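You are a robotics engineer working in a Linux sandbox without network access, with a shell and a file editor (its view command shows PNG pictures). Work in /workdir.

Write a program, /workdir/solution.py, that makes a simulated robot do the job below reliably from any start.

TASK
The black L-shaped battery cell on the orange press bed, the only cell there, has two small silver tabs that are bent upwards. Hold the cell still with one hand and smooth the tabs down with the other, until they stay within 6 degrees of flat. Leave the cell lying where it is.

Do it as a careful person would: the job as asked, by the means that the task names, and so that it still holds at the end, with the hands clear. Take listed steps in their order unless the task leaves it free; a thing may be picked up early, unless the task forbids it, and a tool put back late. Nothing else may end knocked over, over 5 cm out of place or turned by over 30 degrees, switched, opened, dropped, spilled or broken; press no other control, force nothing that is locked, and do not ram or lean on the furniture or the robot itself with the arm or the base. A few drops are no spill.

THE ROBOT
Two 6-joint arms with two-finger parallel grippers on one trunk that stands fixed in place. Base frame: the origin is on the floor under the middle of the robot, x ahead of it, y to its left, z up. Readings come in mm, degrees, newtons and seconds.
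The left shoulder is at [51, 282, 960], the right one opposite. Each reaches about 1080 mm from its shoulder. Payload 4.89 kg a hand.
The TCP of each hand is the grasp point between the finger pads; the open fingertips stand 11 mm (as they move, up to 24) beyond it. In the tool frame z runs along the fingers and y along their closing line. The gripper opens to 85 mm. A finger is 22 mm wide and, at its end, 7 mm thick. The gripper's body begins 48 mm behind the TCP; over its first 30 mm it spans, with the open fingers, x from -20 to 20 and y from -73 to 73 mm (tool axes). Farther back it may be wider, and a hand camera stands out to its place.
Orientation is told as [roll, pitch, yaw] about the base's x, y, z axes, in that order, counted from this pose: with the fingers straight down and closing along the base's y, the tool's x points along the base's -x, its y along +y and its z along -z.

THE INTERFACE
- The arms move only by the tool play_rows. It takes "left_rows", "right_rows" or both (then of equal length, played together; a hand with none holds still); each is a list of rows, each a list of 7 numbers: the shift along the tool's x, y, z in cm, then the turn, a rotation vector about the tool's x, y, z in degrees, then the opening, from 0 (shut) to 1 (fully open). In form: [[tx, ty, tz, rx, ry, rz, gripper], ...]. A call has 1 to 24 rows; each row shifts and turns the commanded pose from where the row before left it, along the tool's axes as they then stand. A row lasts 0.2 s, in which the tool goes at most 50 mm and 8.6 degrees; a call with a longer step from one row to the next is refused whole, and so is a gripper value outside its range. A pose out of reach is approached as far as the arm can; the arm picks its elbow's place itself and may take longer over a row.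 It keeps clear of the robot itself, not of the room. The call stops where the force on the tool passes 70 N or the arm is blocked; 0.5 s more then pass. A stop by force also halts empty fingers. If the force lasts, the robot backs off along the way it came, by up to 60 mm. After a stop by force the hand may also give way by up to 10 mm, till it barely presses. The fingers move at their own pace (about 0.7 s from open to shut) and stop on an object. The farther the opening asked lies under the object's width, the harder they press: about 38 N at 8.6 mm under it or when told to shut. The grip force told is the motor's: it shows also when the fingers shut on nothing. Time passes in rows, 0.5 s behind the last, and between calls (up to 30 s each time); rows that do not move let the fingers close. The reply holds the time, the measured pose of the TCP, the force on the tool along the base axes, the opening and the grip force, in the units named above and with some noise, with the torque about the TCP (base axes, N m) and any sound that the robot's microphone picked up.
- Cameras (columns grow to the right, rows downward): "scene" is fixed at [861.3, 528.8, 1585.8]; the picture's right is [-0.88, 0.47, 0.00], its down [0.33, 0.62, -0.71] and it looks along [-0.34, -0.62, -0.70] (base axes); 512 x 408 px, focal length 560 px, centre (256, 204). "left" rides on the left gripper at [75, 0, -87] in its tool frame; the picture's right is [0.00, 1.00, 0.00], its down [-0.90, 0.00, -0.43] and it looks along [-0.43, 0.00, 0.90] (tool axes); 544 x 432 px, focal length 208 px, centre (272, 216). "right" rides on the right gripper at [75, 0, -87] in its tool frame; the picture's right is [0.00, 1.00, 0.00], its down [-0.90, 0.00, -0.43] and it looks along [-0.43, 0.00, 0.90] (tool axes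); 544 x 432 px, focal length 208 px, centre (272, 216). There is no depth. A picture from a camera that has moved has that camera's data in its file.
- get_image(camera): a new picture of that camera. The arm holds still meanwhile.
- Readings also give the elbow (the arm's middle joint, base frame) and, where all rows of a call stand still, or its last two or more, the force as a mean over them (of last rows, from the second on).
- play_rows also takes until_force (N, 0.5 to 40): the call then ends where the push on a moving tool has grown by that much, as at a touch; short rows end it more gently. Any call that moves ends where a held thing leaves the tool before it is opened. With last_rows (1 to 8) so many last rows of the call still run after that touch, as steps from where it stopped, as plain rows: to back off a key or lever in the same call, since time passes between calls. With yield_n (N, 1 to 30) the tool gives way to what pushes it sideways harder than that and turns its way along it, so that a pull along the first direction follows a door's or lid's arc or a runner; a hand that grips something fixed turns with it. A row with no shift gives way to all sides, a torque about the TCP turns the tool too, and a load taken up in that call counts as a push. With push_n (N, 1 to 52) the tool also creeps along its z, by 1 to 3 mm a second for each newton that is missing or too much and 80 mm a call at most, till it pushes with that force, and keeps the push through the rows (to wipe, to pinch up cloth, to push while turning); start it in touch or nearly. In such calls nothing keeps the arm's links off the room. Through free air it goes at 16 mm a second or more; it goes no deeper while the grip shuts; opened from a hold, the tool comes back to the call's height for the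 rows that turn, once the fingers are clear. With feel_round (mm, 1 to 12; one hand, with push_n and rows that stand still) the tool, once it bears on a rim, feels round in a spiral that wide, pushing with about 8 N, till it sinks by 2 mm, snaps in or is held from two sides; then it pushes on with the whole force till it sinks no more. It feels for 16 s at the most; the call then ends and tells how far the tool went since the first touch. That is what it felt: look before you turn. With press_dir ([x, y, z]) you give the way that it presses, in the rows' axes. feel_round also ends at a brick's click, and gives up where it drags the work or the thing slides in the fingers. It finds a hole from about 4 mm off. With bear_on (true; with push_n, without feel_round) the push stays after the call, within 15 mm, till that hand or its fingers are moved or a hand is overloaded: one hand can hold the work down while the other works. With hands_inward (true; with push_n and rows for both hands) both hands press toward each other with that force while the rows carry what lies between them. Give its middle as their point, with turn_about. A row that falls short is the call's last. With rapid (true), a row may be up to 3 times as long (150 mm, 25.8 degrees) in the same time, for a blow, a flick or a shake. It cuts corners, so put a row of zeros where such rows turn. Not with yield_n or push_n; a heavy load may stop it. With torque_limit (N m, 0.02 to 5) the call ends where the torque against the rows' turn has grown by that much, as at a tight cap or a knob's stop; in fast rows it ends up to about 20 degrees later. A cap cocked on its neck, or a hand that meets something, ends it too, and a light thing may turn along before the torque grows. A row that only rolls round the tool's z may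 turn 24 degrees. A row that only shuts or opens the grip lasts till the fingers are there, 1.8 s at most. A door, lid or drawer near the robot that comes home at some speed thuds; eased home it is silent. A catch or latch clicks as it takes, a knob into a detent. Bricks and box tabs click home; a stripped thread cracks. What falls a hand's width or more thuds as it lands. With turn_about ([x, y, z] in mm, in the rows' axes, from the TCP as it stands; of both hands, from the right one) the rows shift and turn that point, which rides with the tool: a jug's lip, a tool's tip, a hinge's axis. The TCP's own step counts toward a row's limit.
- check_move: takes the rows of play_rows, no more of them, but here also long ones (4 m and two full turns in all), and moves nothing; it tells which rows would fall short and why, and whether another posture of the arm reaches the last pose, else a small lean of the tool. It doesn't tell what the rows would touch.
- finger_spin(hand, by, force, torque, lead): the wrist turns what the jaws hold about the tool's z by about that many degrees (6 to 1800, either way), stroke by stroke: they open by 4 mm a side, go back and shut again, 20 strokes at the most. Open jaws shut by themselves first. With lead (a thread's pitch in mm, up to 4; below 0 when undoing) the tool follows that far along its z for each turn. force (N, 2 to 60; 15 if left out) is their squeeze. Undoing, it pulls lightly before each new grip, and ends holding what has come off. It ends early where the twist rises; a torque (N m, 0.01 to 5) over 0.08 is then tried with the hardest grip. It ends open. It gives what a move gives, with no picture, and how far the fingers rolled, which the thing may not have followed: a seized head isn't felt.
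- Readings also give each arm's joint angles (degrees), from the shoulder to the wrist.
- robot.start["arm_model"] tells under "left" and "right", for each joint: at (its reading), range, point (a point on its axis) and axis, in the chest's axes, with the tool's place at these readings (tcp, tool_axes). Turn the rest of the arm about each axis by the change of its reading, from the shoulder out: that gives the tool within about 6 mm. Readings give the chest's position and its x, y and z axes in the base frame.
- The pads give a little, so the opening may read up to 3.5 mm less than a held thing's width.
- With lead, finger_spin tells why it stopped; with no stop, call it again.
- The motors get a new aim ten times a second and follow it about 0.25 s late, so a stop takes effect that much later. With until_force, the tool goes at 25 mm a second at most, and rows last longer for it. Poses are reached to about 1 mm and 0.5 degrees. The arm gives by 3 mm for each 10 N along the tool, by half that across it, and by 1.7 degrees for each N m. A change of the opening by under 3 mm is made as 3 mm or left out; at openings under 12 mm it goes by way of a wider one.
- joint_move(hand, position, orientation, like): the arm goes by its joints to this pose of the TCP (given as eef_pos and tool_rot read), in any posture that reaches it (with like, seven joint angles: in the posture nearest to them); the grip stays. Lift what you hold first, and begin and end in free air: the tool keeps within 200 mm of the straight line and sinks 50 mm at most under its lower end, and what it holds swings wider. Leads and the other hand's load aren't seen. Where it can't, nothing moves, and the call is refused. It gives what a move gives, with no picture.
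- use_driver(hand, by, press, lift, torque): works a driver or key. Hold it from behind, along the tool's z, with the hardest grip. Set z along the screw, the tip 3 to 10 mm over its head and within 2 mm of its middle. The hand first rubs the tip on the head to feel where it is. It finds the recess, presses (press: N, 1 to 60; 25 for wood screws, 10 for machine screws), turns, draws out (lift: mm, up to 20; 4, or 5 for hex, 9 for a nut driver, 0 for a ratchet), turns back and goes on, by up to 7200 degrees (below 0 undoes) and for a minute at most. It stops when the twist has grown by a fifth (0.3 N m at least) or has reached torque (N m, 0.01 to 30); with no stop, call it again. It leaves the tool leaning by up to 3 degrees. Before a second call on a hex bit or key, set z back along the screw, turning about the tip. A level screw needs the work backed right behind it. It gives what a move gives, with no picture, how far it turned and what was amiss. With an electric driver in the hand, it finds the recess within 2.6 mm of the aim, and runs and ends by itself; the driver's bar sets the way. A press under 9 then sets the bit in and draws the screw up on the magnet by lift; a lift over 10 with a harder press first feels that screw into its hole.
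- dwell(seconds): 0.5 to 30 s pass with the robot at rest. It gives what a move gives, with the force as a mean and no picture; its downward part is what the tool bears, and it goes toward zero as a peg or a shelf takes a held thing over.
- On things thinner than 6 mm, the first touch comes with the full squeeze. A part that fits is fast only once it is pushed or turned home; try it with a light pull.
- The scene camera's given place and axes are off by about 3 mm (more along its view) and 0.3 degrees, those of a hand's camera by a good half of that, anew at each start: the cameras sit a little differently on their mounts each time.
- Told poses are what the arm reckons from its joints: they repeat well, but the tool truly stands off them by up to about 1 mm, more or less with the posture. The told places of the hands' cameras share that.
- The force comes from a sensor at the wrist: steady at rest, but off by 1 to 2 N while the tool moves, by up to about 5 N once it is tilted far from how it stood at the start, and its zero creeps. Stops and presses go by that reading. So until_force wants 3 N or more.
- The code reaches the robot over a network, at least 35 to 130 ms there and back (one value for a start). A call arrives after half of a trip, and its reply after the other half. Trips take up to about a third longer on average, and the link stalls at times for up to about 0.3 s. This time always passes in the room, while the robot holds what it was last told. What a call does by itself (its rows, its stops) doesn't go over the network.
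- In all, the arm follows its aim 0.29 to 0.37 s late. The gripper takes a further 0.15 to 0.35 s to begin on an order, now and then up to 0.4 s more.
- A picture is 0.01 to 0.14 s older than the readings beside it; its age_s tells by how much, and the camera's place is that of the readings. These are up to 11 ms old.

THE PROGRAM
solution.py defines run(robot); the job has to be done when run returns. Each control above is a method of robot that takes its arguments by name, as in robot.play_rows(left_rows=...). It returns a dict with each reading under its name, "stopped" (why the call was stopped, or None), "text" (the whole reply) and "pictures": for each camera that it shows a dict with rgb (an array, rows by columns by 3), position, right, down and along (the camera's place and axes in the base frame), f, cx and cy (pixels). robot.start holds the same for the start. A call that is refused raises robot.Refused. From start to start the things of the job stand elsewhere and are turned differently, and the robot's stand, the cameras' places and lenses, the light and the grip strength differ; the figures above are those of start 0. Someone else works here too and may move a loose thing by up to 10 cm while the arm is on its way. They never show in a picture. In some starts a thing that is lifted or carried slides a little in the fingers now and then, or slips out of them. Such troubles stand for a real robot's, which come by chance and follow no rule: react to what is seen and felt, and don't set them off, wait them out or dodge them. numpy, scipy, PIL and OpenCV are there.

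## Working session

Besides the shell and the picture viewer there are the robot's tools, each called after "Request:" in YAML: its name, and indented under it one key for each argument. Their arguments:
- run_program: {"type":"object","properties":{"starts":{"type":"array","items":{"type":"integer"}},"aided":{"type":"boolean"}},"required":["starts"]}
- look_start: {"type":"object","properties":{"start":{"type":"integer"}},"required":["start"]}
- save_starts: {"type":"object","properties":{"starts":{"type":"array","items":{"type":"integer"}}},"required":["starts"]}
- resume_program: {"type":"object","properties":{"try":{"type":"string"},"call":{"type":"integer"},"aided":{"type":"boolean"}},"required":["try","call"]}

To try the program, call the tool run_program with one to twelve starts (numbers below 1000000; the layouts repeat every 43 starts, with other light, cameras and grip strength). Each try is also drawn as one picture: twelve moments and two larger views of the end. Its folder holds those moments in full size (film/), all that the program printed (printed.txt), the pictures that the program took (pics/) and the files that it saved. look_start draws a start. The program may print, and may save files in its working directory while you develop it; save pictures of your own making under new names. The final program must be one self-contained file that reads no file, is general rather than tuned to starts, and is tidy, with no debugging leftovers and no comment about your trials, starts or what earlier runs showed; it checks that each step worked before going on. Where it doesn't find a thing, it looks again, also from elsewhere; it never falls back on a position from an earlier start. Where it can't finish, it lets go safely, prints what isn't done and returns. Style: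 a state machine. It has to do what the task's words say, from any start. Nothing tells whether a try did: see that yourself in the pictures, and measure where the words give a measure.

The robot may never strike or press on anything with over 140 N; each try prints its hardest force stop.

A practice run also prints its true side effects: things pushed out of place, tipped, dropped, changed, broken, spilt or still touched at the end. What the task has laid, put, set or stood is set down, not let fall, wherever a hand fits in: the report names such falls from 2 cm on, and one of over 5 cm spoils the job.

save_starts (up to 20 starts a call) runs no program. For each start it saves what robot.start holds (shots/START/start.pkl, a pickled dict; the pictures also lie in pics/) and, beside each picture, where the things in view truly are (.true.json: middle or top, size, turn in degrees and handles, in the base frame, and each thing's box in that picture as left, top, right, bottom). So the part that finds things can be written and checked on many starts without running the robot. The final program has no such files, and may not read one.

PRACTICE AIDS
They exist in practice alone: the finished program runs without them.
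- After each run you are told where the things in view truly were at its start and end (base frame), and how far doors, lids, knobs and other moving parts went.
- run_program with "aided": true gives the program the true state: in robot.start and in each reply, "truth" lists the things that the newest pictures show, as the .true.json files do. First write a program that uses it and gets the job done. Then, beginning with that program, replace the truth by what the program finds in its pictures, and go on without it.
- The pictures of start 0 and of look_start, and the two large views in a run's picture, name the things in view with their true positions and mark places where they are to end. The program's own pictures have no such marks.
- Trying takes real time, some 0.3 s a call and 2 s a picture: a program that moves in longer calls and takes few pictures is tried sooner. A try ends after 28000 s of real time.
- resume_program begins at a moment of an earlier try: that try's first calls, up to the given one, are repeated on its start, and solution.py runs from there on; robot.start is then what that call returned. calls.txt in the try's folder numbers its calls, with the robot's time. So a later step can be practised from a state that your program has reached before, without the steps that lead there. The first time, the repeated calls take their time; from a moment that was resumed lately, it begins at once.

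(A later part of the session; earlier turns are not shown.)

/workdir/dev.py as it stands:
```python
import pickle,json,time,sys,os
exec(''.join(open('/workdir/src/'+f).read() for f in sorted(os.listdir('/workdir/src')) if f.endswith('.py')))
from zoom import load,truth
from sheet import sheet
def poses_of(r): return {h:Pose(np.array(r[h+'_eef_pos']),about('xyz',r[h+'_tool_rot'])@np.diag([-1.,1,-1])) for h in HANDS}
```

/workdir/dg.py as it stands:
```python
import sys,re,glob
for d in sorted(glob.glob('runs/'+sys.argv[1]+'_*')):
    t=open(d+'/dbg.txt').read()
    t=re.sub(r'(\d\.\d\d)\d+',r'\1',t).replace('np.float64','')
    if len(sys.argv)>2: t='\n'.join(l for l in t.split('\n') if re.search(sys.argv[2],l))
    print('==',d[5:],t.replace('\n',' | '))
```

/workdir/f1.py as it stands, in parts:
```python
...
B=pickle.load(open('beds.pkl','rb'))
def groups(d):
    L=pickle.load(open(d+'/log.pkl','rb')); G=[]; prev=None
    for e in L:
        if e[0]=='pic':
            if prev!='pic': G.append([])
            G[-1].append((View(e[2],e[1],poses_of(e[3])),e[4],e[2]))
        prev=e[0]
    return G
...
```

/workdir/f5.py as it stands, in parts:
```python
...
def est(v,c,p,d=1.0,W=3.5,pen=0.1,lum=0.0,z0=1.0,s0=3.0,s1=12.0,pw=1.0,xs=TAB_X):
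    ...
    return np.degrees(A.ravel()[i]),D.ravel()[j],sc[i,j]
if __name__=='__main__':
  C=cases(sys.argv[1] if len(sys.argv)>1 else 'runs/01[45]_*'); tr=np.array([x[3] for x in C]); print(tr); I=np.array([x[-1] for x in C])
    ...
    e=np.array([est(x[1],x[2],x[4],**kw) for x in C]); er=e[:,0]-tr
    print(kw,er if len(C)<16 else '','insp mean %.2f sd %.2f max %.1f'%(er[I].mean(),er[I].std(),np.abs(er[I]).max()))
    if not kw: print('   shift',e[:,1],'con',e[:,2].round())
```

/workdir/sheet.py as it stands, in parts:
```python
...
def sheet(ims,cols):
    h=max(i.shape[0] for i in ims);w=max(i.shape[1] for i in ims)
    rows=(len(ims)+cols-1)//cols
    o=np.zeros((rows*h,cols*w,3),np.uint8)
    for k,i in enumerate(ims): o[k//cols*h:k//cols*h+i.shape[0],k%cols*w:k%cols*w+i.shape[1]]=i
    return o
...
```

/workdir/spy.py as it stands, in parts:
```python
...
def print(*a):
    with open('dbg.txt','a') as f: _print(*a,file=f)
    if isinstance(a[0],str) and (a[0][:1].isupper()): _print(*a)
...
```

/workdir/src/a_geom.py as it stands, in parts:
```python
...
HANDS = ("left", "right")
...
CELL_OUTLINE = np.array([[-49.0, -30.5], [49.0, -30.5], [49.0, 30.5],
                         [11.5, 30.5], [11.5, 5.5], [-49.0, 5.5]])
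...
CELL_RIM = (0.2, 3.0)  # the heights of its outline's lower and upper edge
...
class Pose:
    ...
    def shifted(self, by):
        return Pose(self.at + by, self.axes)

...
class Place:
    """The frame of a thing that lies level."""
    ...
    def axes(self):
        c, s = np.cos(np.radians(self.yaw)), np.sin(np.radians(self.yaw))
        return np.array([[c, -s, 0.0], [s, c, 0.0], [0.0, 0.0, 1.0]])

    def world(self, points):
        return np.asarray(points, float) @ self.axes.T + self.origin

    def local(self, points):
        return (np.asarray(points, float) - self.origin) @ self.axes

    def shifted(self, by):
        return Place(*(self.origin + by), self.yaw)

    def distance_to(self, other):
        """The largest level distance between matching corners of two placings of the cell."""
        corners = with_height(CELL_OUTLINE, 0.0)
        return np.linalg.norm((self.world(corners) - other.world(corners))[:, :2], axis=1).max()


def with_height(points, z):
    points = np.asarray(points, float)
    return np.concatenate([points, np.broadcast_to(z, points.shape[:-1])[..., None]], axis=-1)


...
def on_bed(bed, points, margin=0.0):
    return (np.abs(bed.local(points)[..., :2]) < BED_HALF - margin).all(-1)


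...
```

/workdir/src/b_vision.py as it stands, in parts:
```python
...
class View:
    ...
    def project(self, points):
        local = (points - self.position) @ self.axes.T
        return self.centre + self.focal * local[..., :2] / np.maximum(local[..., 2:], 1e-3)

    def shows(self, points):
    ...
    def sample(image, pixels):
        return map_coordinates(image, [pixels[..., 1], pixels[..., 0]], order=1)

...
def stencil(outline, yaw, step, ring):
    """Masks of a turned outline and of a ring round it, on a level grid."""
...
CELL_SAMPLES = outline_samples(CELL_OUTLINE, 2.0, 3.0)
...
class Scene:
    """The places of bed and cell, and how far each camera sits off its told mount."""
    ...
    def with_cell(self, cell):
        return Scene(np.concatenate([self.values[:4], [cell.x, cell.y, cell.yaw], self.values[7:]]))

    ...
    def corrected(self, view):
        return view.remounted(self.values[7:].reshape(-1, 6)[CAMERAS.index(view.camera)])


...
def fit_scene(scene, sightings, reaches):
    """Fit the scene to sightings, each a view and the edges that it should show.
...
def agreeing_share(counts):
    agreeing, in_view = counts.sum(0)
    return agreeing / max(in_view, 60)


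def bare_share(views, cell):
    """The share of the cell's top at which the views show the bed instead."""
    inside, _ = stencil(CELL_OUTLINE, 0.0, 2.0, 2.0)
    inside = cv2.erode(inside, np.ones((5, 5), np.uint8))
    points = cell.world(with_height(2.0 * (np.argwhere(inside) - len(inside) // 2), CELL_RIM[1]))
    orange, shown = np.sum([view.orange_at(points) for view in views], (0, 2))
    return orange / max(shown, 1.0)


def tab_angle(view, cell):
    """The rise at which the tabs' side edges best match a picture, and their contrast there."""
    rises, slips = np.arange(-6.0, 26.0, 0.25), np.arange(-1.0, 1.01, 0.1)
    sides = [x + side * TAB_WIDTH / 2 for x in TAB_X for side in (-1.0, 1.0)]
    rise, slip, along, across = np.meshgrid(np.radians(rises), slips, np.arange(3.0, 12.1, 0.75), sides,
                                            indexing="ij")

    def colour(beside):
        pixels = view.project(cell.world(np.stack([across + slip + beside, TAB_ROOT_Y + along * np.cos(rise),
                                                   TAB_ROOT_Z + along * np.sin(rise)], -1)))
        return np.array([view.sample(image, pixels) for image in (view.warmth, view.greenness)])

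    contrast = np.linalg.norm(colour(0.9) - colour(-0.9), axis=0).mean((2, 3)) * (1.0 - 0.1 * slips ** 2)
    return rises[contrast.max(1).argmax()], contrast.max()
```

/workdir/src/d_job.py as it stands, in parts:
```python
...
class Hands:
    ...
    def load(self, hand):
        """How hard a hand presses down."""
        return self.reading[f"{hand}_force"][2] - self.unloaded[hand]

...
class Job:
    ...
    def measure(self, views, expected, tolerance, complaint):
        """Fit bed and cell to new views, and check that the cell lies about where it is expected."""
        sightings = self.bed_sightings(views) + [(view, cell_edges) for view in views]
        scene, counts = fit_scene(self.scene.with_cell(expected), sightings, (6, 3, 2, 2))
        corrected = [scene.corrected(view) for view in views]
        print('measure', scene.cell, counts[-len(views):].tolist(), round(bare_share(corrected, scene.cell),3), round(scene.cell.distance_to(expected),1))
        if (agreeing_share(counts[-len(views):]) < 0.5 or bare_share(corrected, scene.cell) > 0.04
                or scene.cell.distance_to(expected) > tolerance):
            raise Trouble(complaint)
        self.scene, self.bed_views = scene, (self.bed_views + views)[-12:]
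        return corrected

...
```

Request:
run_program:
  starts: [79,47,52,60,69,84]
  aided: true

```text
start 79: the program ran to its end; ended at 55 s after 42 calls; force stops 0; side effects: none; picture: runs/016_start79/film.png
truly, at the start (base frame, mm): battery cell middle [755.0, 31.0, 877.0], turned -144.0 degrees; cell tabs middle [752.0, -17.0, 878.0], turned to 18.0 degrees (shut 0.0, open 20.0); battery cell middle [680.0, 249.0, 862.0], turned -89.0 degrees; battery cell middle [677.0, 372.0, 862.0], turned -89.0 degrees; cell tabs middle [714.0, 343.0, 863.0], turned to 17.4 degrees (shut 0.0, open 20.0); cell tabs middle [718.0, 219.0, 863.0], turned to 12.7 degrees (shut 0.0, open 20.0); cell tray middle [776.0, 313.0, 861.0], turned -89.0 degrees; battery cell middle [776.0, 375.0, 862.0], turned -88.0 degrees; cell tray middle [776.0, 313.0, 852.0], turned -89.0 degrees; cell tray middle [776.0, 313.0, 842.0], turned -89.0 degrees; cell tray middle [776.0, 313.0, 833.0], turned -89.0 degrees; cell tabs middle [813.0, 345.0, 863.0], turned to 17.4 degrees (shut 0.0, open 20.0); cell tray middle [776.0, 313.0, 823.0], turned -89.0 degrees; green press button middle [718.0, -60.0, 836.0], slid to -0.0 (shut 0.0, open 3.0); cell tray middle [776.0, 313.0, 814.0], turned -89.0 degrees; cell tray middle [776.0, 313.0, 804.0], turned -89.0 degrees
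truly, at the end (base frame, mm): battery cell middle [755.0, 38.0, 877.0], turned -144.0 degrees; cell tabs middle [752.0, -10.0, 877.0], turned to 4.6 degrees (shut 0.0, open 20.0); cell tabs middle [718.0, 219.0, 863.0], turned to 12.7 degrees (shut 0.0, open 20.0); battery cell middle [680.0, 249.0, 862.0], turned -89.0 degrees; green press button middle [718.0, -60.0, 836.0], slid to -0.0 (shut 0.0, open 3.0); counter reset button middle [721.0, -8.0, 836.0], slid to -0.0 (shut 0.0, open 2.0); press ram middle [879.0, 0.0, 931.0], slid to 0.0 (shut 0.0, open 10.0); press power switch middle [698.0, -70.0, 789.0], turned to 22.0 degrees (shut -22.0, open 22.0); cell tray middle [776.0, 313.0, 861.0], turned -89.0 degrees; cell tabs middle [714.0, 343.0, 863.0], turned to 17.4 degrees (shut 0.0, open 20.0); cell tray middle [776.0, 313.0, 852.0], turned -89.0 degrees; battery cell middle [878.0, 253.0, 862.0], turned -89.0 degrees; cell tray middle [776.0, 313.0, 842.0], turned -89.0 degrees; battery cell middle [677.0, 372.0, 862.0], turned -89.0 degrees; cell tray middle [776.0, 313.0, 833.0], turned -89.0 degrees; cell tray middle [776.0, 313.0, 823.0], turned -89.0 degrees
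truly, parts that move: cell tabs turns from 0 (shut) to 20 (open) degrees: 18 at the start, 17.9 to 18 on the way, 17.9 at the end; cell tabs turns from 0 (shut) to 20 (open) degrees: 17.4 at the start, 17.4 to 17.4 on the way, 17.4 at the end; cell tabs turns from 0 (shut) to 20 (open) degrees: 12.7 at the start, 12.7 to 12.7 on the way, 12.7 at the end; cell tabs turns from 0 (shut) to 20 (open) degrees: 17.4 at the start, 17.4 to 17.4 on the way, 17.4 at the end; green press button slides from 0 (shut) to 3 (open) mm: -0 at the start, -0 to -0 on the way, -0 at the end; cell tabs turns from 0 (shut) to 20 (open) degrees: 18 at the start, -4 to 18 on the way, 4.6 at the end; press ram slides from 0 (shut) to 10 (open) mm: 0 at the start, 0 to 0 on the way, 0 at the end; press power switch turns from -22 (shut) to 22 (open) degrees: 22 at the start, 22 to 22 on the way, 22 at the end
A tab lies over the fence; easing the cell off it by 8 mm.
Done: the tabs stay at 4.0 degrees.

start 47: the program ran to its end; ended at 67 s after 44 calls; force stops 0; side effects: none; picture: runs/016_start47/film.png
truly, at the start (base frame, mm): battery cell middle [749.0, 31.0, 877.0], turned -32.0 degrees; cell tabs middle [795.0, 47.0, 878.0], turned to 18.0 degrees (shut 0.0, open 20.0); battery cell middle [680.0, 249.0, 862.0], turned -89.0 degrees; cell tabs middle [718.0, 219.0, 863.0], turned to 12.7 degrees (shut 0.0, open 20.0); battery cell middle [677.0, 372.0, 862.0], turned -89.0 degrees; cell tabs middle [714.0, 343.0, 863.0], turned to 17.4 degrees (shut 0.0, open 20.0); cell tray middle [776.0, 313.0, 861.0], turned -89.0 degrees; cell tray middle [776.0, 313.0, 852.0], turned -89.0 degrees; battery cell middle [776.0, 375.0, 862.0], turned -88.0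 degrees; cell tray middle [776.0, 313.0, 842.0], turned -89.0 degrees; cell tabs middle [813.0, 345.0, 863.0], turned to 17.4 degrees (shut 0.0, open 20.0); cell tray middle [776.0, 313.0, 833.0], turned -89.0 degrees; cell tray middle [776.0, 313.0, 823.0], turned -89.0 degrees; green press button middle [718.0, -60.0, 836.0], slid to -0.0 (shut 0.0, open 3.0); cell tray middle [776.0, 313.0, 814.0], turned -89.0 degrees; battery cell middle [878.0, 253.0, 862.0], turned -89.0 degrees
truly, at the end (base frame, mm): battery cell middle [749.0, 31.0, 877.0], turned -32.0 degrees; cell tabs middle [795.0, 47.0, 877.0], turned to 4.6 degrees (shut 0.0, open 20.0); cell tabs middle [718.0, 219.0, 863.0], turned to 12.7 degrees (shut 0.0, open 20.0); battery cell middle [680.0, 249.0, 862.0], turned -89.0 degrees; green press button middle [718.0, -60.0, 836.0], slid to -0.0 (shut 0.0, open 3.0); counter reset button middle [721.0, -8.0, 836.0], slid to -0.0 (shut 0.0, open 2.0); press ram middle [879.0, 0.0, 931.0], slid to 0.0 (shut 0.0, open 10.0); press power switch middle [698.0, -70.0, 789.0], turned to 22.0 degrees (shut -22.0, open 22.0); cell tray middle [776.0, 313.0, 861.0], turned -89.0 degrees; cell tray middle [776.0, 313.0, 852.0], turned -89.0 degrees; battery cell middle [878.0, 253.0, 862.0], turned -89.0 degrees; cell tray middle [776.0, 313.0, 842.0], turned -89.0 degrees; battery cell middle [677.0, 372.0, 862.0], turned -89.0 degrees; cell tray middle [776.0, 313.0, 833.0], turned -89.0 degrees; cell tray middle [776.0, 313.0, 823.0], turned -89.0 degrees; battery cell middle [776.0, 375.0, 862.0], turned -88.0 degrees
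truly, parts that move: cell tabs turns from 0 (shut) to 20 (open) degrees: 18 at the start, 18 to 18 on the way, 18 at the end; cell tabs turns from 0 (shut) to 20 (open) degrees: 12.7 at the start, 12.7 to 12.7 on the way, 12.7 at the end; cell tabs turns from 0 (shut) to 20 (open) degrees: 17.4 at the start, 17.4 to 17.4 on the way, 17.4 at the end; cell tabs turns from 0 (shut) to 20 (open) degrees: 17.4 at the start, 17.4 to 17.4 on the way, 17.4 at the end; green press button slides from 0 (shut) to 3 (open) mm: -0 at the start, -0 to -0 on the way, -0 at the end; cell tabs turns from 0 (shut) to 20 (open) degrees: 18 at the start, -4 to 18 on the way, 4.6 at the end; press ram slides from 0 (shut) to 10 (open) mm: 0 at the start, 0 to 0 on the way, 0 at the end; press power switch turns from -22 (shut) to 22 (open) degrees: 22 at the start, 22 to 22 on the way, 22 at the end
Done: the tabs stay at 4.8 degrees.

start 52: the program ran to its end; ended at 67 s after 45 calls; force stops 0; side effects: none; picture: runs/016_start52/film.png
truly, at the start (base frame, mm): battery cell middle [764.0, -44.0, 877.0], turned -72.0 degrees; cell tabs middle [809.0, -62.0, 878.0], turned to 18.0 degrees (shut 0.0, open 20.0); battery cell middle [680.0, 149.0, 862.0], turned -89.0 degrees; cell tabs middle [718.0, 119.0, 863.0], turned to 12.7 degrees (shut 0.0, open 20.0); battery cell middle [677.0, 272.0, 862.0], turned -89.0 degrees; cell tabs middle [714.0, 243.0, 863.0], turned to 17.4 degrees (shut 0.0, open 20.0); cell tray middle [776.0, 213.0, 861.0], turned -89.0 degrees; cell tray middle [776.0, 213.0, 852.0], turned -89.0 degrees; battery cell middle [776.0, 275.0, 862.0], turned -88.0 degrees; green press button middle [718.0, -160.0, 836.0], slid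 to -0.0 (shut 0.0, open 3.0); cell tray middle [776.0, 213.0, 842.0], turned -89.0 degrees; cell tray middle [776.0, 213.0, 833.0], turned -89.0 degrees; cell tabs middle [813.0, 245.0, 863.0], turned to 17.4 degrees (shut 0.0, open 20.0); cell tray middle [776.0, 213.0, 823.0], turned -89.0 degrees; cell tray middle [776.0, 213.0, 814.0], turned -89.0 degrees; cell tray middle [776.0, 213.0, 804.0], turned -89.0 degrees
truly, at the end (base frame, mm): battery cell middle [764.0, -44.0, 877.0], turned -72.0 degrees; cell tabs middle [809.0, -62.0, 877.0], turned to 4.6 degrees (shut 0.0, open 20.0); cell tabs middle [718.0, 119.0, 863.0], turned to 12.7 degrees (shut 0.0, open 20.0); battery cell middle [680.0, 149.0, 862.0], turned -89.0 degrees; green press button middle [718.0, -160.0, 836.0], slid to -0.0 (shut 0.0, open 3.0); counter reset button middle [721.0, -108.0, 836.0], slid to -0.0 (shut 0.0, open 2.0); press ram middle [879.0, -100.0, 931.0], slid to 0.0 (shut 0.0, open 10.0); press power switch middle [698.0, -170.0, 789.0], turned to 22.0 degrees (shut -22.0, open 22.0); cell tray middle [776.0, 213.0, 861.0], turned -89.0 degrees; cell tabs middle [714.0, 243.0, 863.0], turned to 17.4 degrees (shut 0.0, open 20.0); cell tray middle [776.0, 213.0, 852.0], turned -89.0 degrees; battery cell middle [877.0, 153.0, 862.0], turned -89.0 degrees; cell tray middle [776.0, 213.0, 842.0], turned -89.0 degrees; battery cell middle [677.0, 272.0, 862.0], turned -89.0 degrees; cell tray middle [776.0, 213.0, 833.0], turned -89.0 degrees; cell tray middle [776.0, 213.0, 823.0], turned -89.0 degrees
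truly, parts that move: cell tabs turns from 0 (shut) to 20 (open) degrees: 18 at the start, -4 to 18 on the way, 4.6 at the end; cell tabs turns from 0 (shut) to 20 (open) degrees: 12.7 at the start, 12.7 to 12.7 on the way, 12.7 at the end; cell tabs turns from 0 (shut) to 20 (open) degrees: 17.4 at the start, 17.4 to 17.4 on the way, 17.4 at the end; green press button slides from 0 (shut) to 3 (open) mm: -0 at the start, -0 to -0 on the way, -0 at the end; cell tabs turns from 0 (shut) to 20 (open) degrees: 17.4 at the start, 17.4 to 17.4 on the way, 17.4 at the end; press ram slides from 0 (shut) to 10 (open) mm: 0 at the start, 0 to 0 on the way, 0 at the end; press power switch turns from -22 (shut) to 22 (open) degrees: 22 at the start, 22 to 22 on the way, 22 at the end; counter reset button slides from 0 (shut) to 2 (open) mm: -0 at the start, -0 to -0 on the way, -0 at the end
Done: the tabs stay at 5.2 degrees.

start 60: the program ran to its end; ended at 183 s after 124 calls; force stops 0; side effects: none; picture: runs/016_start60/film.png
truly, at the start (base frame, mm): battery cell middle [771.0, -3.0, 877.0], turned -85.0 degrees; cell tabs middle [811.0, -31.0, 878.0], turned to 18.0 degrees (shut 0.0, open 20.0); battery cell middle [677.0, 322.0, 862.0], turned -89.0 degrees; battery cell middle [680.0, 199.0, 862.0], turned -89.0 degrees; cell tabs middle [714.0, 293.0, 863.0], turned to 17.4 degrees (shut 0.0, open 20.0); cell tabs middle [718.0, 169.0, 863.0], turned to 12.7 degrees (shut 0.0, open 20.0); battery cell middle [776.0, 325.0, 862.0], turned -88.0 degrees; cell tray middle [776.0, 263.0, 861.0], turned -89.0 degrees; cell tray middle [776.0, 263.0, 852.0], turned -89.0 degrees; cell tray middle [776.0, 263.0, 842.0], turned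 -89.0 degrees; cell tray middle [776.0, 263.0, 833.0], turned -89.0 degrees; cell tabs middle [813.0, 295.0, 863.0], turned to 17.4 degrees (shut 0.0, open 20.0); cell tray middle [776.0, 263.0, 823.0], turned -89.0 degrees; cell tray middle [776.0, 263.0, 814.0], turned -89.0 degrees; cell tray middle [776.0, 263.0, 804.0], turned -89.0 degrees; green press button middle [718.0, -110.0, 836.0], slid to -0.0 (shut 0.0, open 3.0)
truly, at the end (base frame, mm): battery cell middle [771.0, -3.0, 877.0], turned -85.0 degrees; cell tabs middle [811.0, -30.0, 877.0], turned to 4.6 degrees (shut 0.0, open 20.0); cell tabs middle [718.0, 169.0, 863.0], turned to 12.7 degrees (shut 0.0, open 20.0); battery cell middle [680.0, 199.0, 862.0], turned -89.0 degrees; green press button middle [718.0, -110.0, 836.0], slid to -0.0 (shut 0.0, open 3.0); counter reset button middle [721.0, -58.0, 836.0], slid to -0.0 (shut 0.0, open 2.0); press ram middle [879.0, -50.0, 931.0], slid to 0.0 (shut 0.0, open 10.0); press power switch middle [698.0, -120.0, 789.0], turned to 22.0 degrees (shut -22.0, open 22.0); cell tray middle [776.0, 263.0, 861.0], turned -89.0 degrees; cell tray middle [776.0, 263.0, 852.0], turned -89.0 degrees; cell tray middle [776.0, 263.0, 842.0], turned -89.0 degrees; battery cell middle [878.0, 203.0, 862.0], turned -89.0 degrees; battery cell middle [677.0, 322.0, 862.0], turned -89.0 degrees; cell tray middle [776.0, 263.0, 833.0], turned -89.0 degrees; cell tray middle [776.0, 263.0, 823.0], turned -89.0 degrees; cell tabs middle [813.0, 295.0, 863.0], turned to 17.4 degrees (shut 0.0, open 20.0)
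truly, parts that move: cell tabs turns from 0 (shut) to 20 (open) degrees: 18 at the start, -4 to 18 on the way, 4.6 at the end; cell tabs turns from 0 (shut) to 20 (open) degrees: 17.4 at the start, 17.4 to 17.4 on the way, 17.4 at the end; cell tabs turns from 0 (shut) to 20 (open) degrees: 12.7 at the start, 12.7 to 12.7 on the way, 12.7 at the end; cell tabs turns from 0 (shut) to 20 (open) degrees: 17.4 at the start, 17.4 to 17.4 on the way, 17.4 at the end; green press button slides from 0 (shut) to 3 (open) mm: -0 at the start, -0 to -0 on the way, -0 at the end; press ram slides from 0 (shut) to 10 (open) mm: 0 at the start, 0 to 0 on the way, 0 at the end; press power switch turns from -22 (shut) to 22 (open) degrees: 22 at the start, 22 to 22 on the way, 22 at the end; counter reset button slides from 0 (shut) to 2 (open) mm: -0 at the start, -0 to -0 on the way, -0 at the end
INSPECT: the cell is no longer where it was
INSPECT: the cell is no longer where it was
INSPECT: the cell is no longer where it was
Not done: flattening the tabs, as the cell is no longer where it was.

start 69: the program ran to its end; ended at 64 s after 44 calls; force stops 0; side effects: none; picture: runs/016_start69/film.png
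truly, at the start (base frame, mm): battery cell middle [757.0, 48.0, 877.0], turned -139.0 degrees; cell tabs middle [758.0, 0.0, 878.0], turned to 18.0 degrees (shut 0.0, open 20.0); battery cell middle [680.0, 249.0, 862.0], turned -89.0 degrees; cell tabs middle [718.0, 219.0, 863.0], turned to 12.7 degrees (shut 0.0, open 20.0); cell tabs middle [714.0, 343.0, 863.0], turned to 17.4 degrees (shut 0.0, open 20.0); battery cell middle [677.0, 372.0, 862.0], turned -89.0 degrees; cell tray middle [776.0, 313.0, 861.0], turned -89.0 degrees; cell tray middle [776.0, 313.0, 852.0], turned -89.0 degrees; cell tray middle [776.0, 313.0, 842.0], turned -89.0 degrees; battery cell middle [776.0, 375.0, 862.0], turned -88.0 degrees; cell tray middle [776.0, 313.0, 833.0], turned -89.0 degrees; cell tabs middle [813.0, 345.0, 863.0], turned to 17.4 degrees (shut 0.0, open 20.0); cell tray middle [776.0, 313.0, 823.0], turned -89.0 degrees; cell tray middle [776.0, 313.0, 814.0], turned -89.0 degrees; battery cell middle [878.0, 253.0, 862.0], turned -89.0 degrees; cell tray middle [776.0, 313.0, 804.0], turned -89.0 degrees
truly, at the end (base frame, mm): battery cell middle [757.0, 48.0, 877.0], turned -139.0 degrees; cell tabs middle [758.0, 0.0, 877.0], turned to 4.6 degrees (shut 0.0, open 20.0); cell tabs middle [718.0, 219.0, 863.0], turned to 12.7 degrees (shut 0.0, open 20.0); battery cell middle [680.0, 249.0, 862.0], turned -89.0 degrees; green press button middle [718.0, -60.0, 836.0], slid to -0.0 (shut 0.0, open 3.0); counter reset button middle [721.0, -8.0, 836.0], slid to -0.0 (shut 0.0, open 2.0); press ram middle [879.0, 0.0, 931.0], slid to 0.0 (shut 0.0, open 10.0); press power switch middle [698.0, -70.0, 789.0], turned to 22.0 degrees (shut -22.0, open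 22.0); cell tray middle [776.0, 313.0, 861.0], turned -89.0 degrees; cell tabs middle [714.0, 343.0, 863.0], turned to 17.4 degrees (shut 0.0, open 20.0); cell tray middle [776.0, 313.0, 852.0], turned -89.0 degrees; battery cell middle [878.0, 253.0, 862.0], turned -89.0 degrees; cell tray middle [776.0, 313.0, 842.0], turned -89.0 degrees; battery cell middle [677.0, 372.0, 862.0], turned -89.0 degrees; cell tray middle [776.0, 313.0, 833.0], turned -89.0 degrees; cell tray middle [776.0, 313.0, 823.0], turned -89.0 degrees
truly, parts that move: cell tabs turns from 0 (shut) to 20 (open) degrees: 18 at the start, -4 to 18 on the way, 4.6 at the end; cell tabs turns from 0 (shut) to 20 (open) degrees: 12.7 at the start, 12.7 to 12.7 on the way, 12.7 at the end; cell tabs turns from 0 (shut) to 20 (open) degrees: 17.4 at the start, 17.4 to 17.4 on the way, 17.4 at the end; cell tabs turns from 0 (shut) to 20 (open) degrees: 17.4 at the start, 17.4 to 17.4 on the way, 17.4 at the end; green press button slides from 0 (shut) to 3 (open) mm: -0 at the start, -0 to -0 on the way, -0 at the end; press ram slides from 0 (shut) to 10 (open) mm: 0 at the start, 0 to 0 on the way, 0 at the end; press power switch turns from -22 (shut) to 22 (open) degrees: 22 at the start, 22 to 22 on the way, 22 at the end; counter reset button slides from 0 (shut) to 2 (open) mm: -0 at the start, -0 to -0 on the way, -0 at the end
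Done: the tabs stay at 5.0 degrees.

start 84: the program ran to its end; ended at 114 s after 83 calls; force stops 0; side effects: none; picture: runs/016_start84/film.png
truly, at the start (base frame, mm): battery cell middle [802.0, 70.0, 877.0], turned -53.0 degrees; cell tabs middle [850.0, 68.0, 878.0], turned to 18.0 degrees (shut 0.0, open 20.0); battery cell middle [730.0, 249.0, 862.0], turned -89.0 degrees; battery cell middle [727.0, 372.0, 862.0], turned -89.0 degrees; cell tabs middle [768.0, 219.0, 863.0], turned to 12.7 degrees (shut 0.0, open 20.0); cell tabs middle [764.0, 343.0, 863.0], turned to 17.4 degrees (shut 0.0, open 20.0); cell tray middle [826.0, 313.0, 861.0], turned -89.0 degrees; battery cell middle [826.0, 375.0, 862.0], turned -88.0 degrees; cell tray middle [826.0, 313.0, 852.0], turned -89.0 degrees; cell tray middle [826.0, 313.0, 842.0], turned -89.0 degrees; green press button middle [768.0, -60.0, 836.0], slid to -0.0 (shut 0.0, open 3.0); cell tray middle [826.0, 313.0, 833.0], turned -89.0 degrees; cell tray middle [826.0, 313.0, 823.0], turned -89.0 degrees; cell tray middle [826.0, 313.0, 814.0], turned -89.0 degrees; cell tabs middle [863.0, 345.0, 863.0], turned to 17.4 degrees (shut 0.0, open 20.0); cell tray middle [826.0, 313.0, 804.0], turned -89.0 degrees
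truly, at the end (base frame, mm): battery cell middle [802.0, 70.0, 877.0], turned -53.0 degrees; cell tabs middle [850.0, 68.0, 877.0], turned to 4.6 degrees (shut 0.0, open 20.0); cell tabs middle [768.0, 219.0, 863.0], turned to 12.7 degrees (shut 0.0, open 20.0); battery cell middle [730.0, 249.0, 862.0], turned -89.0 degrees; green press button middle [768.0, -60.0, 836.0], slid to -0.0 (shut 0.0, open 3.0); counter reset button middle [771.0, -8.0, 836.0], slid to -0.0 (shut 0.0, open 2.0); press ram middle [929.0, 0.0, 931.0], slid to 0.0 (shut 0.0, open 10.0); press power switch middle [748.0, -70.0, 789.0], turned to 22.0 degrees (shut -22.0, open 22.0); cell tray middle [826.0, 313.0, 861.0], turned -89.0 degrees; cell tray middle [826.0, 313.0, 852.0], turned -89.0 degrees; battery cell middle [928.0, 253.0, 862.0], turned -89.0 degrees; cell tray middle [826.0, 313.0, 842.0], turned -89.0 degrees; battery cell middle [727.0, 372.0, 862.0], turned -89.0 degrees; cell tray middle [826.0, 313.0, 833.0], turned -89.0 degrees; cell tray middle [826.0, 313.0, 823.0], turned -89.0 degrees; battery cell middle [826.0, 375.0, 862.0], turned -88.0 degrees
truly, parts that move: cell tabs turns from 0 (shut) to 20 (open) degrees: 18 at the start, 18 to 18 on the way, 18 at the end; cell tabs turns from 0 (shut) to 20 (open) degrees: 12.7 at the start, 12.7 to 12.7 on the way, 12.7 at the end; cell tabs turns from 0 (shut) to 20 (open) degrees: 17.4 at the start, 17.4 to 17.4 on the way, 17.4 at the end; green press button slides from 0 (shut) to 3 (open) mm: -0 at the start, -0 to -0 on the way, -0 at the end; cell tabs turns from 0 (shut) to 20 (open) degrees: 17.4 at the start, 17.4 to 17.4 on the way, 17.4 at the end; cell tabs turns from 0 (shut) to 20 (open) degrees: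 18 at the start, 18 to 18 on the way, 18 at the end; press ram slides from 0 (shut) to 10 (open) mm: 0 at the start, 0 to 0 on the way, 0 at the end; cell tabs turns from 0 (shut) to 20 (open) degrees: 16.5 at the start, 16.5 to 16.5 on the way, 16.5 at the end
INSPECT: the tabs still rise by 6.2 degrees
Done: the tabs stay at 5.8 degrees.
```

```bash
cd /workdir; python dg.py 016 'angle|^stroke|^hold'|cut -c1-420; grep -v "^   T\|^hold\|^touch\|^stroke" runs/016_start60/dbg.txt | head -12; python - <<'E'
import sys; sys.path.insert(0,'/workdir')
from f1 import *
ims=[]
for d,k in (('runs/016_start60',5),('runs/016_start84',5)):
    G=groups(d)
    for v,tr,p in G[k]:
        i=np.ascontiguousarray(p['rgb'][:,:,::-1]).copy(); c=Place(*tr[0][:2],875,tr[1])
        pts=c.world(with_height(CELL_SAMPLES[0],2))
        for u,ok in zip(v.project(pts),v.shows(pts)): cv2.circle(i,tuple(u.round().astype(int)),0,(0,255,0) if ok else (0,0,255),-1)
        ims.append(i)
cv2.imwrite('v/a.png',sheet(ims,2))
E
```

```text
== 016_start47 hold touch 875.04 {'left': 0.0, 'right': 0.1} | hold 11.9 | stroke [19.7 41.7  1. ] -0.13 [-1.5, 0.6, 3.2] | hold 11.8 | stroke [42.4 41.8  1.1] 0.02 [-1.0, 0.7, 2.9] | hold 11.8 | angle 4.75 48.25
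== 016_start52 hold touch 874.63 {'left': -0.9, 'right': 0.0} | hold 11.6 | stroke [20.2 42.1  0.5] 0.23 [-2.9, -3.4, 3.5] | hold 11.8 | stroke [42.1 42.4  0.5] 0.24 [-3.5, -3.0, 3.3] | hold 11.8 | angle 5.25 62.44
== 016_start60 hold touch 874.53 {'left': 2.2, 'right': 0.0} | hold 11.89 | stroke [20.2 42.3  1.6] 0.69 [-0.5, -0.8, 4.8] | hold 11.8 | stroke [42.6 41.9  1.6] 0.67 [-0.2, -0.9, 4.6] | hold 11.39 | hold touch 874.61 {'left': 1.5, 'right': 1.2} | hold 11.8 | stroke [21.7 42.6  0.9] 0.10 [-1.0, -0.9, 7.2] | hold 11.9 | stroke [43.9 42.4  1. ] 0.20 [-1.6, -0.7, 6.7] | hold 12.1 | hold touch 874.51 {'left': 2.5, 'right'
== 016_start69 hold touch 874.48 {'left': -0.2, 'right': 0.0} | hold 11.39 | stroke [41.4 42.5  0.1] 0.75 [-0.2, 0.5, 3.2] | hold 10.89 | stroke [18.9 41.6  0.1] 0.75 [-1.8, 1.6, 4.0] | hold 13.1 | angle 5.0 48.14
== 016_start79 hold touch 874.74 {'left': 2.4, 'right': 0.0} | hold 13.1 | hold 11.79 | stroke [19.6 42.   2.2] 1.44 [-2.0, 0.6, 3.9] | hold 11.6 | angle 4.0 39.81
== 016_start84 hold touch 875.64 {'left': 0.0, 'right': 0.3} | hold 11.89 | stroke [19.9 42.2  0.9] -0.53 [-1.5, -0.6, 4.9] | hold 11.7 | stroke [41.6 42.   0.9] -0.53 [-1.4, -1.3, 5.8] | hold 11.7 | angle 6.25 41.04 | hold touch 875.52 {'left': 1.1, 'right': 0.5} | hold 11.8 | stroke [21.9 41.8  0.8] -0.61 [-1.8, -1.1, 7.6] | hold 11.5 | stroke [43.4 40.9  0.7] -0.77 [-1.1, -1.9, 6.8] | hold 11.8 | angle 5.75 41.08
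bed (773.0 -52.9 875.7 -0.4) 3.5033455 [[136, 140], [138, 140], [107, 121]]
survey (774.8 -52.0 874.8 -0.3) (771.6 -5.0 874.8 279.7) 0.75634784
measure (771.2 -4.5 874.2 275.0) [[134, 134], [104, 134], [134, 134]] 0.033 5.3
measure (770.6 -4.1 873.5 275.1) [[133, 134], [134, 134]] 0.009 0.8
measure (770.8 -4.1 873.6 275.0) [[121, 127], [128, 134]] 0.006 0.2
measure (770.7 -3.8 873.7 275.0) [[77, 91], [108, 116]] 0.011 0.3
measure (770.5 -4.4 874.0 275.2) [[127, 134], [129, 129]] 0.057 0.8
INSPECT: the cell is no longer where it was
survey (774.5 -51.0 873.5 0.0) (771.0 -4.0 873.5 280.0) 0.76712734
measure (770.7 -3.5 873.5 275.2) [[134, 134], [126, 134], [134, 134]] 0.03 5.3
measure (769.8 -3.8 873.4 275.0) [[133, 134], [131, 134]] 0.012 1.1
measure (770.0 -3.4 873.8 275.0) [[120, 127], [128, 134]] 0.006 0.5
```

View /workdir/v/a.png

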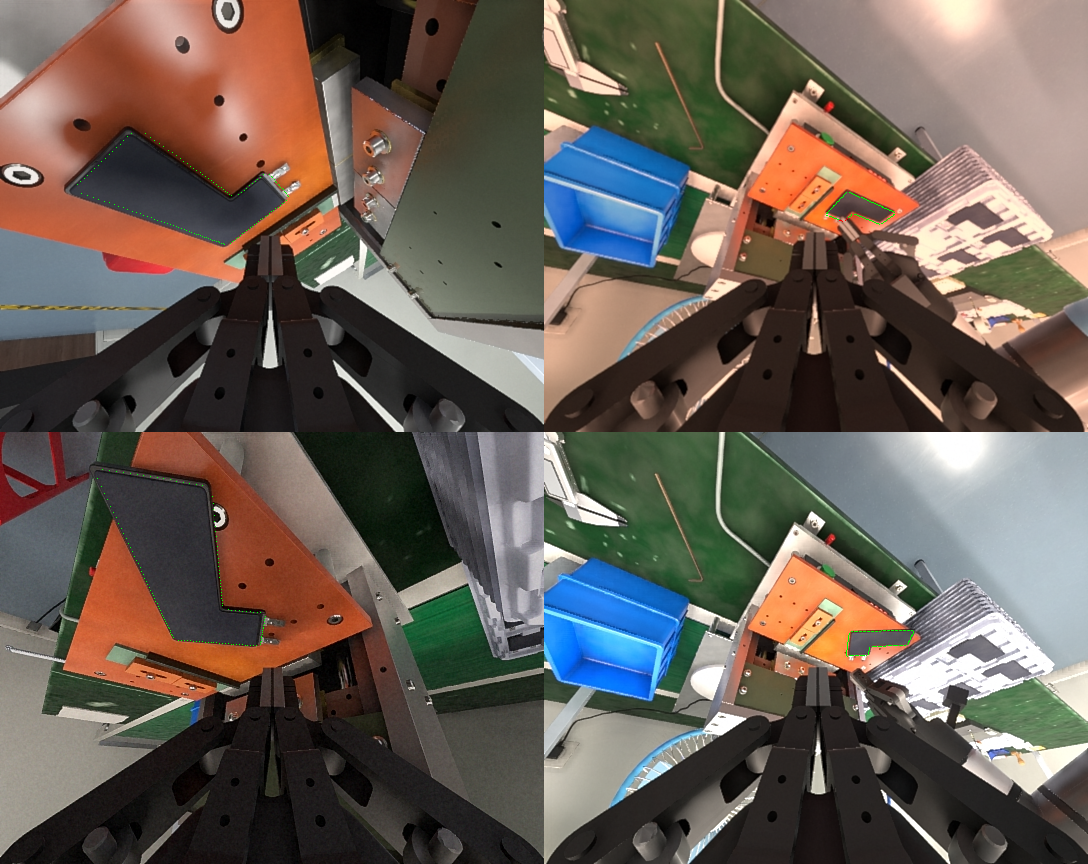

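```bash
cd /workdir; python - <<'E'
from f1 import *
G=groups('runs/016_start60'); v,tr,p=G[5][1]; c=Place(*tr[0][:2],875,tr[1]); u=v.project(c.origin)
M=np.array([[5,0,250-5*u[0]],[0,5,175-5*u[1]]]); w=lambda i:cv2.warpAffine(i,M,(500,350))
cv2.imwrite('v/a.png',np.hstack([w(np.ascontiguousarray(p['rgb'][:,:,::-1])),w(np.dstack([(v.orange*255).astype(np.uint8)]*3))]))
print(p['rgb'][int(u[1])-3:int(u[1]),int(u[0])-8:int(u[0])-5].reshape(-1,3).mean(0))
E
OMP_NUM_THREADS=1 python f5.py 'runs/01[456]_*' | cut -c1-400
```

```text
[88.3 52.9 48.3]
[ 4.6  4.6 18.   4.6  4.6 18.   4.6 10.4 18.   4.6 18.  18.   4.6  4.6 18.  18.  18.  18. ]
{}  insp mean 1.12 sd 0.47 max 1.9
   shift [-0.1 -0.  -0.   0.1 -0.  -0.2 -0.  -0.1  0.1 -0.  -0.  -0.1  0.1 -0.1 -0.   0.2 -0.1  0.1] con [62. 31. 15. 29. 43. 12. 24. 50. 44. 44. 19. 54. 53. 50. 25. 33. 49. 38.]
{'pen': 0}  insp mean 0.09 sd 0.67 max 1.4
{'pen': 0.3}  insp mean 1.37 sd 0.65 max 2.4
{'pen': 1}  insp mean 1.37 sd 0.65 max 2.4
{'d': 0.7}  insp mean 1.06 sd 0.42 max 1.7
{'d': 1.4}  insp mean 0.84 sd 0.63 max 1.7
{'lum': 0.5}  insp mean 1.20 sd 0.66 max 2.2
{'pw': 0.5}  insp mean 1.06 sd 0.46 max 1.9
{'pw': 2}  insp mean 1.37 sd 0.40 max 1.9
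{'W': 3.75}  insp mean 0.76 sd 0.46 max 1.4
{'s0': 2}  insp mean 1.01 sd 0.66 max 1.9
{'z0': 1.3}  insp mean -0.49 sd 0.66 max 1.8
{'z0': 0.7}  insp mean 2.95 sd 0.58 max 3.9
```

View /workdir/v/a.png

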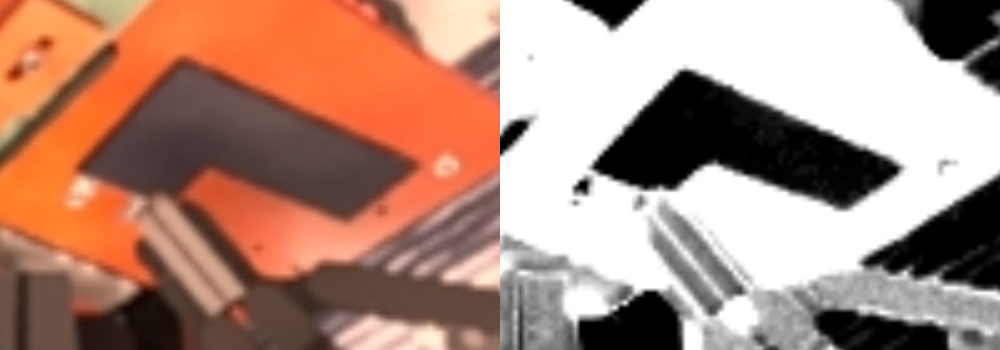

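```bash
cd /workdir; python - <<'E'
from f1 import *
R=[]
for s in range(46):
    st=load(s)
    for c in HANDS:
        m=st['pictures'][c]['rgb'][395:430,230:314].reshape(-1,3).mean(0); R.append([m[0]/m[1],m[2]/m[1],m[1]])
R=np.array(R); np.set_printoptions(precision=2); print(np.percentile(R,[0,5,25,50,75,95,100],axis=0).T)
for d in sorted(glob.glob('runs/016*')):
    G=groups(d); print(d[-7:],[ (lambda m:(m/m[1]).round(2).tolist())(x[2]['rgb'][395:430,230:314].reshape(-1,3).mean(0)) for k in (0,3) for x in G[k][:2]])
E
```

```text
[[ 0.91  0.95  0.99  1.02  1.05  1.09  1.13]
 [ 0.86  0.9   0.94  0.97  1.    1.05  1.07]
 [21.88 23.3  26.58 29.13 32.07 38.08 41.32]]
start47 [[0.98, 1.0, 1.02], [1.13, 1.0, 0.95], [1.04, 1.0, 1.0], [1.64, 1.0, 0.87]]
start52 [[0.93, 1.0, 1.05], [1.17, 1.0, 0.94], [1.0, 1.0, 1.1], [1.53, 1.0, 0.88]]
start60 [[0.94, 1.0, 1.03], [1.53, 1.0, 0.79], [1.03, 1.0, 1.07], [1.92, 1.0, 0.76]]
start69 [[1.02, 1.0, 0.99], [1.08, 1.0, 0.97], [1.07, 1.0, 0.95], [1.4, 1.0, 0.9]]
start79 [[0.96, 1.0, 1.02], [1.0, 1.0, 1.03], [1.07, 1.0, 1.02], [1.29, 1.0, 0.95]]
start84 [[1.03, 1.0, 0.96], [1.14, 1.0, 0.94], [1.27, 1.0, 0.97], [1.57, 1.0, 0.87]]
```

```bash
cd /workdir; python - <<'E'
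v=open('/workdir/src/b_vision.py').read()
a=v.index("def bare_share("); b=v.index("def tab_angle(")
v=v[:a]+'''def bare_share(views, scene):
    """The share of the cell's top that looks more like the bed than like the cell."""
    inside, ring = stencil(CELL_OUTLINE, 0.0, 2.0, 10.0)
    inside = cv2.erode(inside, np.ones((5, 5), np.uint8))
    top, around = (scene.cell.world(with_height(2.0 * (np.argwhere(mask) - len(mask) // 2), CELL_RIM[1]))
                   for mask in (inside, ring))
    around, bare = around[on_bed(scene.bed, around)], []
    for view in views:
        cell, bed = (view.sample(view.warmth, view.project(points[view.shows(points)])) for points in (top, around))
        if len(cell) and len(bed):
            bare += list(cell > (np.percentile(cell, 20) + np.percentile(bed, 80)) / 2)
    return np.mean(bare) if bare else 1.0


'''+v[b:]
open('/workdir/src/b_vision.py','w').write(v)
j=open('/workdir/src/d_job.py').read()
j=j.replace("bare_share(corrected, scene.cell)","bare_share(corrected, scene)")
open('/workdir/src/d_job.py','w').write(j)
E
cat > f6.py <<'E'
from f1 import *
from f5 import est
def replay(d):
    s=int(d.split('start')[1]); G=groups(d); bt=np.array([*B[s%43],875,0]); old=[x[0] for x in G[0]]
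    sc,n=fit_scene(Scene.around(Place(*bt)),[(v,bed_edges) for v in old],(8,4,2)); out=[]; bs=[]; sh=[]; moved=[]
    for g in G[1:]:
        V=[x[0] for x in g]; tr=g[0][1]
        if tr is None: continue
        S=[(v,bed_edges) for v in old+V]+[(v,cell_edges) for v in V]
        c0=Place(*tr[0][:2],875,tr[1])
        sc,n=fit_scene(sc.with_cell(c0),S,(6,3,2,2)); old=(old+V)[-12:]
        W=[sc.corrected(v) for v in V]; bs.append(bare_share(W,sc)); sh.append(agreeing_share(n[-len(V):]))
        if len(g)==2 and len(moved)<2:
            s2,n2=fit_scene(sc.with_cell(c0.shifted(c0.axes[:,0]*15*(1 if moved else -1))),S,(6,3,2,2))
            moved.append((round(float(agreeing_share(n2[-2:])),2),round(float(bare_share([s2.corrected(v) for v in V],s2)),2),round(float(s2.cell.distance_to(c0)))))
        for w,x in zip(W,g):
            r=sc.cell.local(w.position)-[31,36,0]; skew=208*abs(r[0])/np.linalg.norm(r)/np.hypot(r[0],r[2])
            if tr[2]<12 and skew>1.0 and w.camera!='scene' and poses_of_ok(x): out.append((d[5:],w,sc.cell,tr[2],x[2],skew))
    print(d[5:],'bare %.3f share %.2f'%(max(bs),min(sh)),moved)
    return out
def poses_of_ok(x): return sum(b[0][2]<930 for b in x[0].balls if b[1]==14 )<2
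if __name__=='__main__':
  C=[c for d in sorted(glob.glob(sys.argv[1])) for c in replay(d)]
  pickle.dump([(c[0],c[1].__dict__,(c[2].x,c[2].y,c[2].z,c[2].yaw),*c[3:]) for c in C],open('insp_%s.pkl'%sys.argv[2],'wb'))
  tr=np.array([x[3] for x in C]); print([c[0][-2:] for c in C]); print(np.array([tab_angle(x[1],x[2])[0] for x in C])-tr)
  for kw in [{},dict(pen=0),dict(pen=0.03),dict(pen=0.3),dict(d=.7),dict(d=1.3),dict(pw=.5),dict(pw=2),dict(W=3.8),dict(W=3.3),dict(s0=4),dict(s1=12.8)]:
    e=np.array([est(x[1],x[2],x[4],**{**dict(z0=1.2,W=3.6,d=.9),**kw}) for x in C]); er=e[:,0]-tr
    print(kw,'mean %.2f sd %.2f max %.1f'%(er.mean(),er.std(),np.abs(er).max()))
E
OMP_NUM_THREADS=1 python f6.py 'runs/01[456]_*' a
```

```text
014_start0 bare 0.000 share 0.68 [(0.37, 0.13, 15), (0.26, 0.18, 15)]
015_start20 bare 0.000 share 0.89 [(0.5, 0.11, 12), (0.63, 0.0, 3)]
015_start28 bare 0.000 share 0.80 [(0.58, 0.02, 6), (0.43, 0.17, 15)]
015_start29 bare 0.000 share 0.88 [(0.47, 0.14, 15), (0.64, 0.0, 3)]
015_start32 bare 0.053 share 0.92 [(0.49, 0.14, 15), (0.69, 0.0, 1)]
015_start36 bare 0.000 share 0.72 [(0.48, 0.18, 15), (0.98, 0.0, 2)]
015_start38 bare 0.000 share 0.79 [(0.52, 0.18, 15), (0.97, 0.0, 2)]
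015_start5 bare 0.032 share 0.89 [(1.0, 0.0, 1), (0.9, 0.0, 1)]
015_start7 bare 0.000 share 0.82 [(0.48, 0.15, 15), (0.92, 0.0, 0)]
016_start47 bare 0.000 share 0.74 [(0.44, 0.03, 7), (0.5, 0.08, 10)]
016_start52 bare 0.000 share 0.93 [(0.98, 0.0, 1), (0.93, 0.0, 1)]
016_start60 bare 0.000 share 0.89 [(1.0, 0.0, 1), (0.95, 0.0, 1)]
016_start69 bare 0.000 share 0.87 [(0.99, 0.0, 1), (0.48, 0.2, 15)]
016_start79 bare 0.000 share 0.88 [(0.47, 0.17, 15), (0.56, 0.05, 6)]
016_start84 bare 0.000 share 0.83 [(0.53, 0.14, 19), (0.4, 0.21, 16)]
['t0', '20', '28', '29', '32', '36', '38', 't5', 't7', '47', '52', '60', '60', '60', '69', '79', '84', '84']
[ 0.2 -1.1 -0.3 -0.1 -1.1  0.1 -0.6 -0.1  0.9  0.2  0.7  0.2 -0.1  0.4  0.4 -0.6  1.7  1.2]
{} mean 0.09 sd 0.70 max 1.7
{'pen': 0} mean -0.23 sd 0.72 max 1.9
{'pen': 0.03} mean -0.03 sd 0.48 max 1.2
{'pen': 0.3} mean 0.27 sd 0.94 max 2.2
{'d': 0.7} mean 0.12 sd 0.67 max 1.7
{'d': 1.3} mean 0.12 sd 0.77 max 1.7
{'pw': 0.5} mean 0.02 sd 0.74 max 1.7
{'pw': 2} mean 0.34 sd 0.81 max 1.7
{'W': 3.8} mean 0.04 sd 0.66 max 1.4
{'W': 3.3} mean 0.51 sd 0.85 max 1.9
{'s0': 4} mean 0.30 sd 0.82 max 1.7
{'s1': 12.8} mean 0.01 sd 0.73 max 1.4
```

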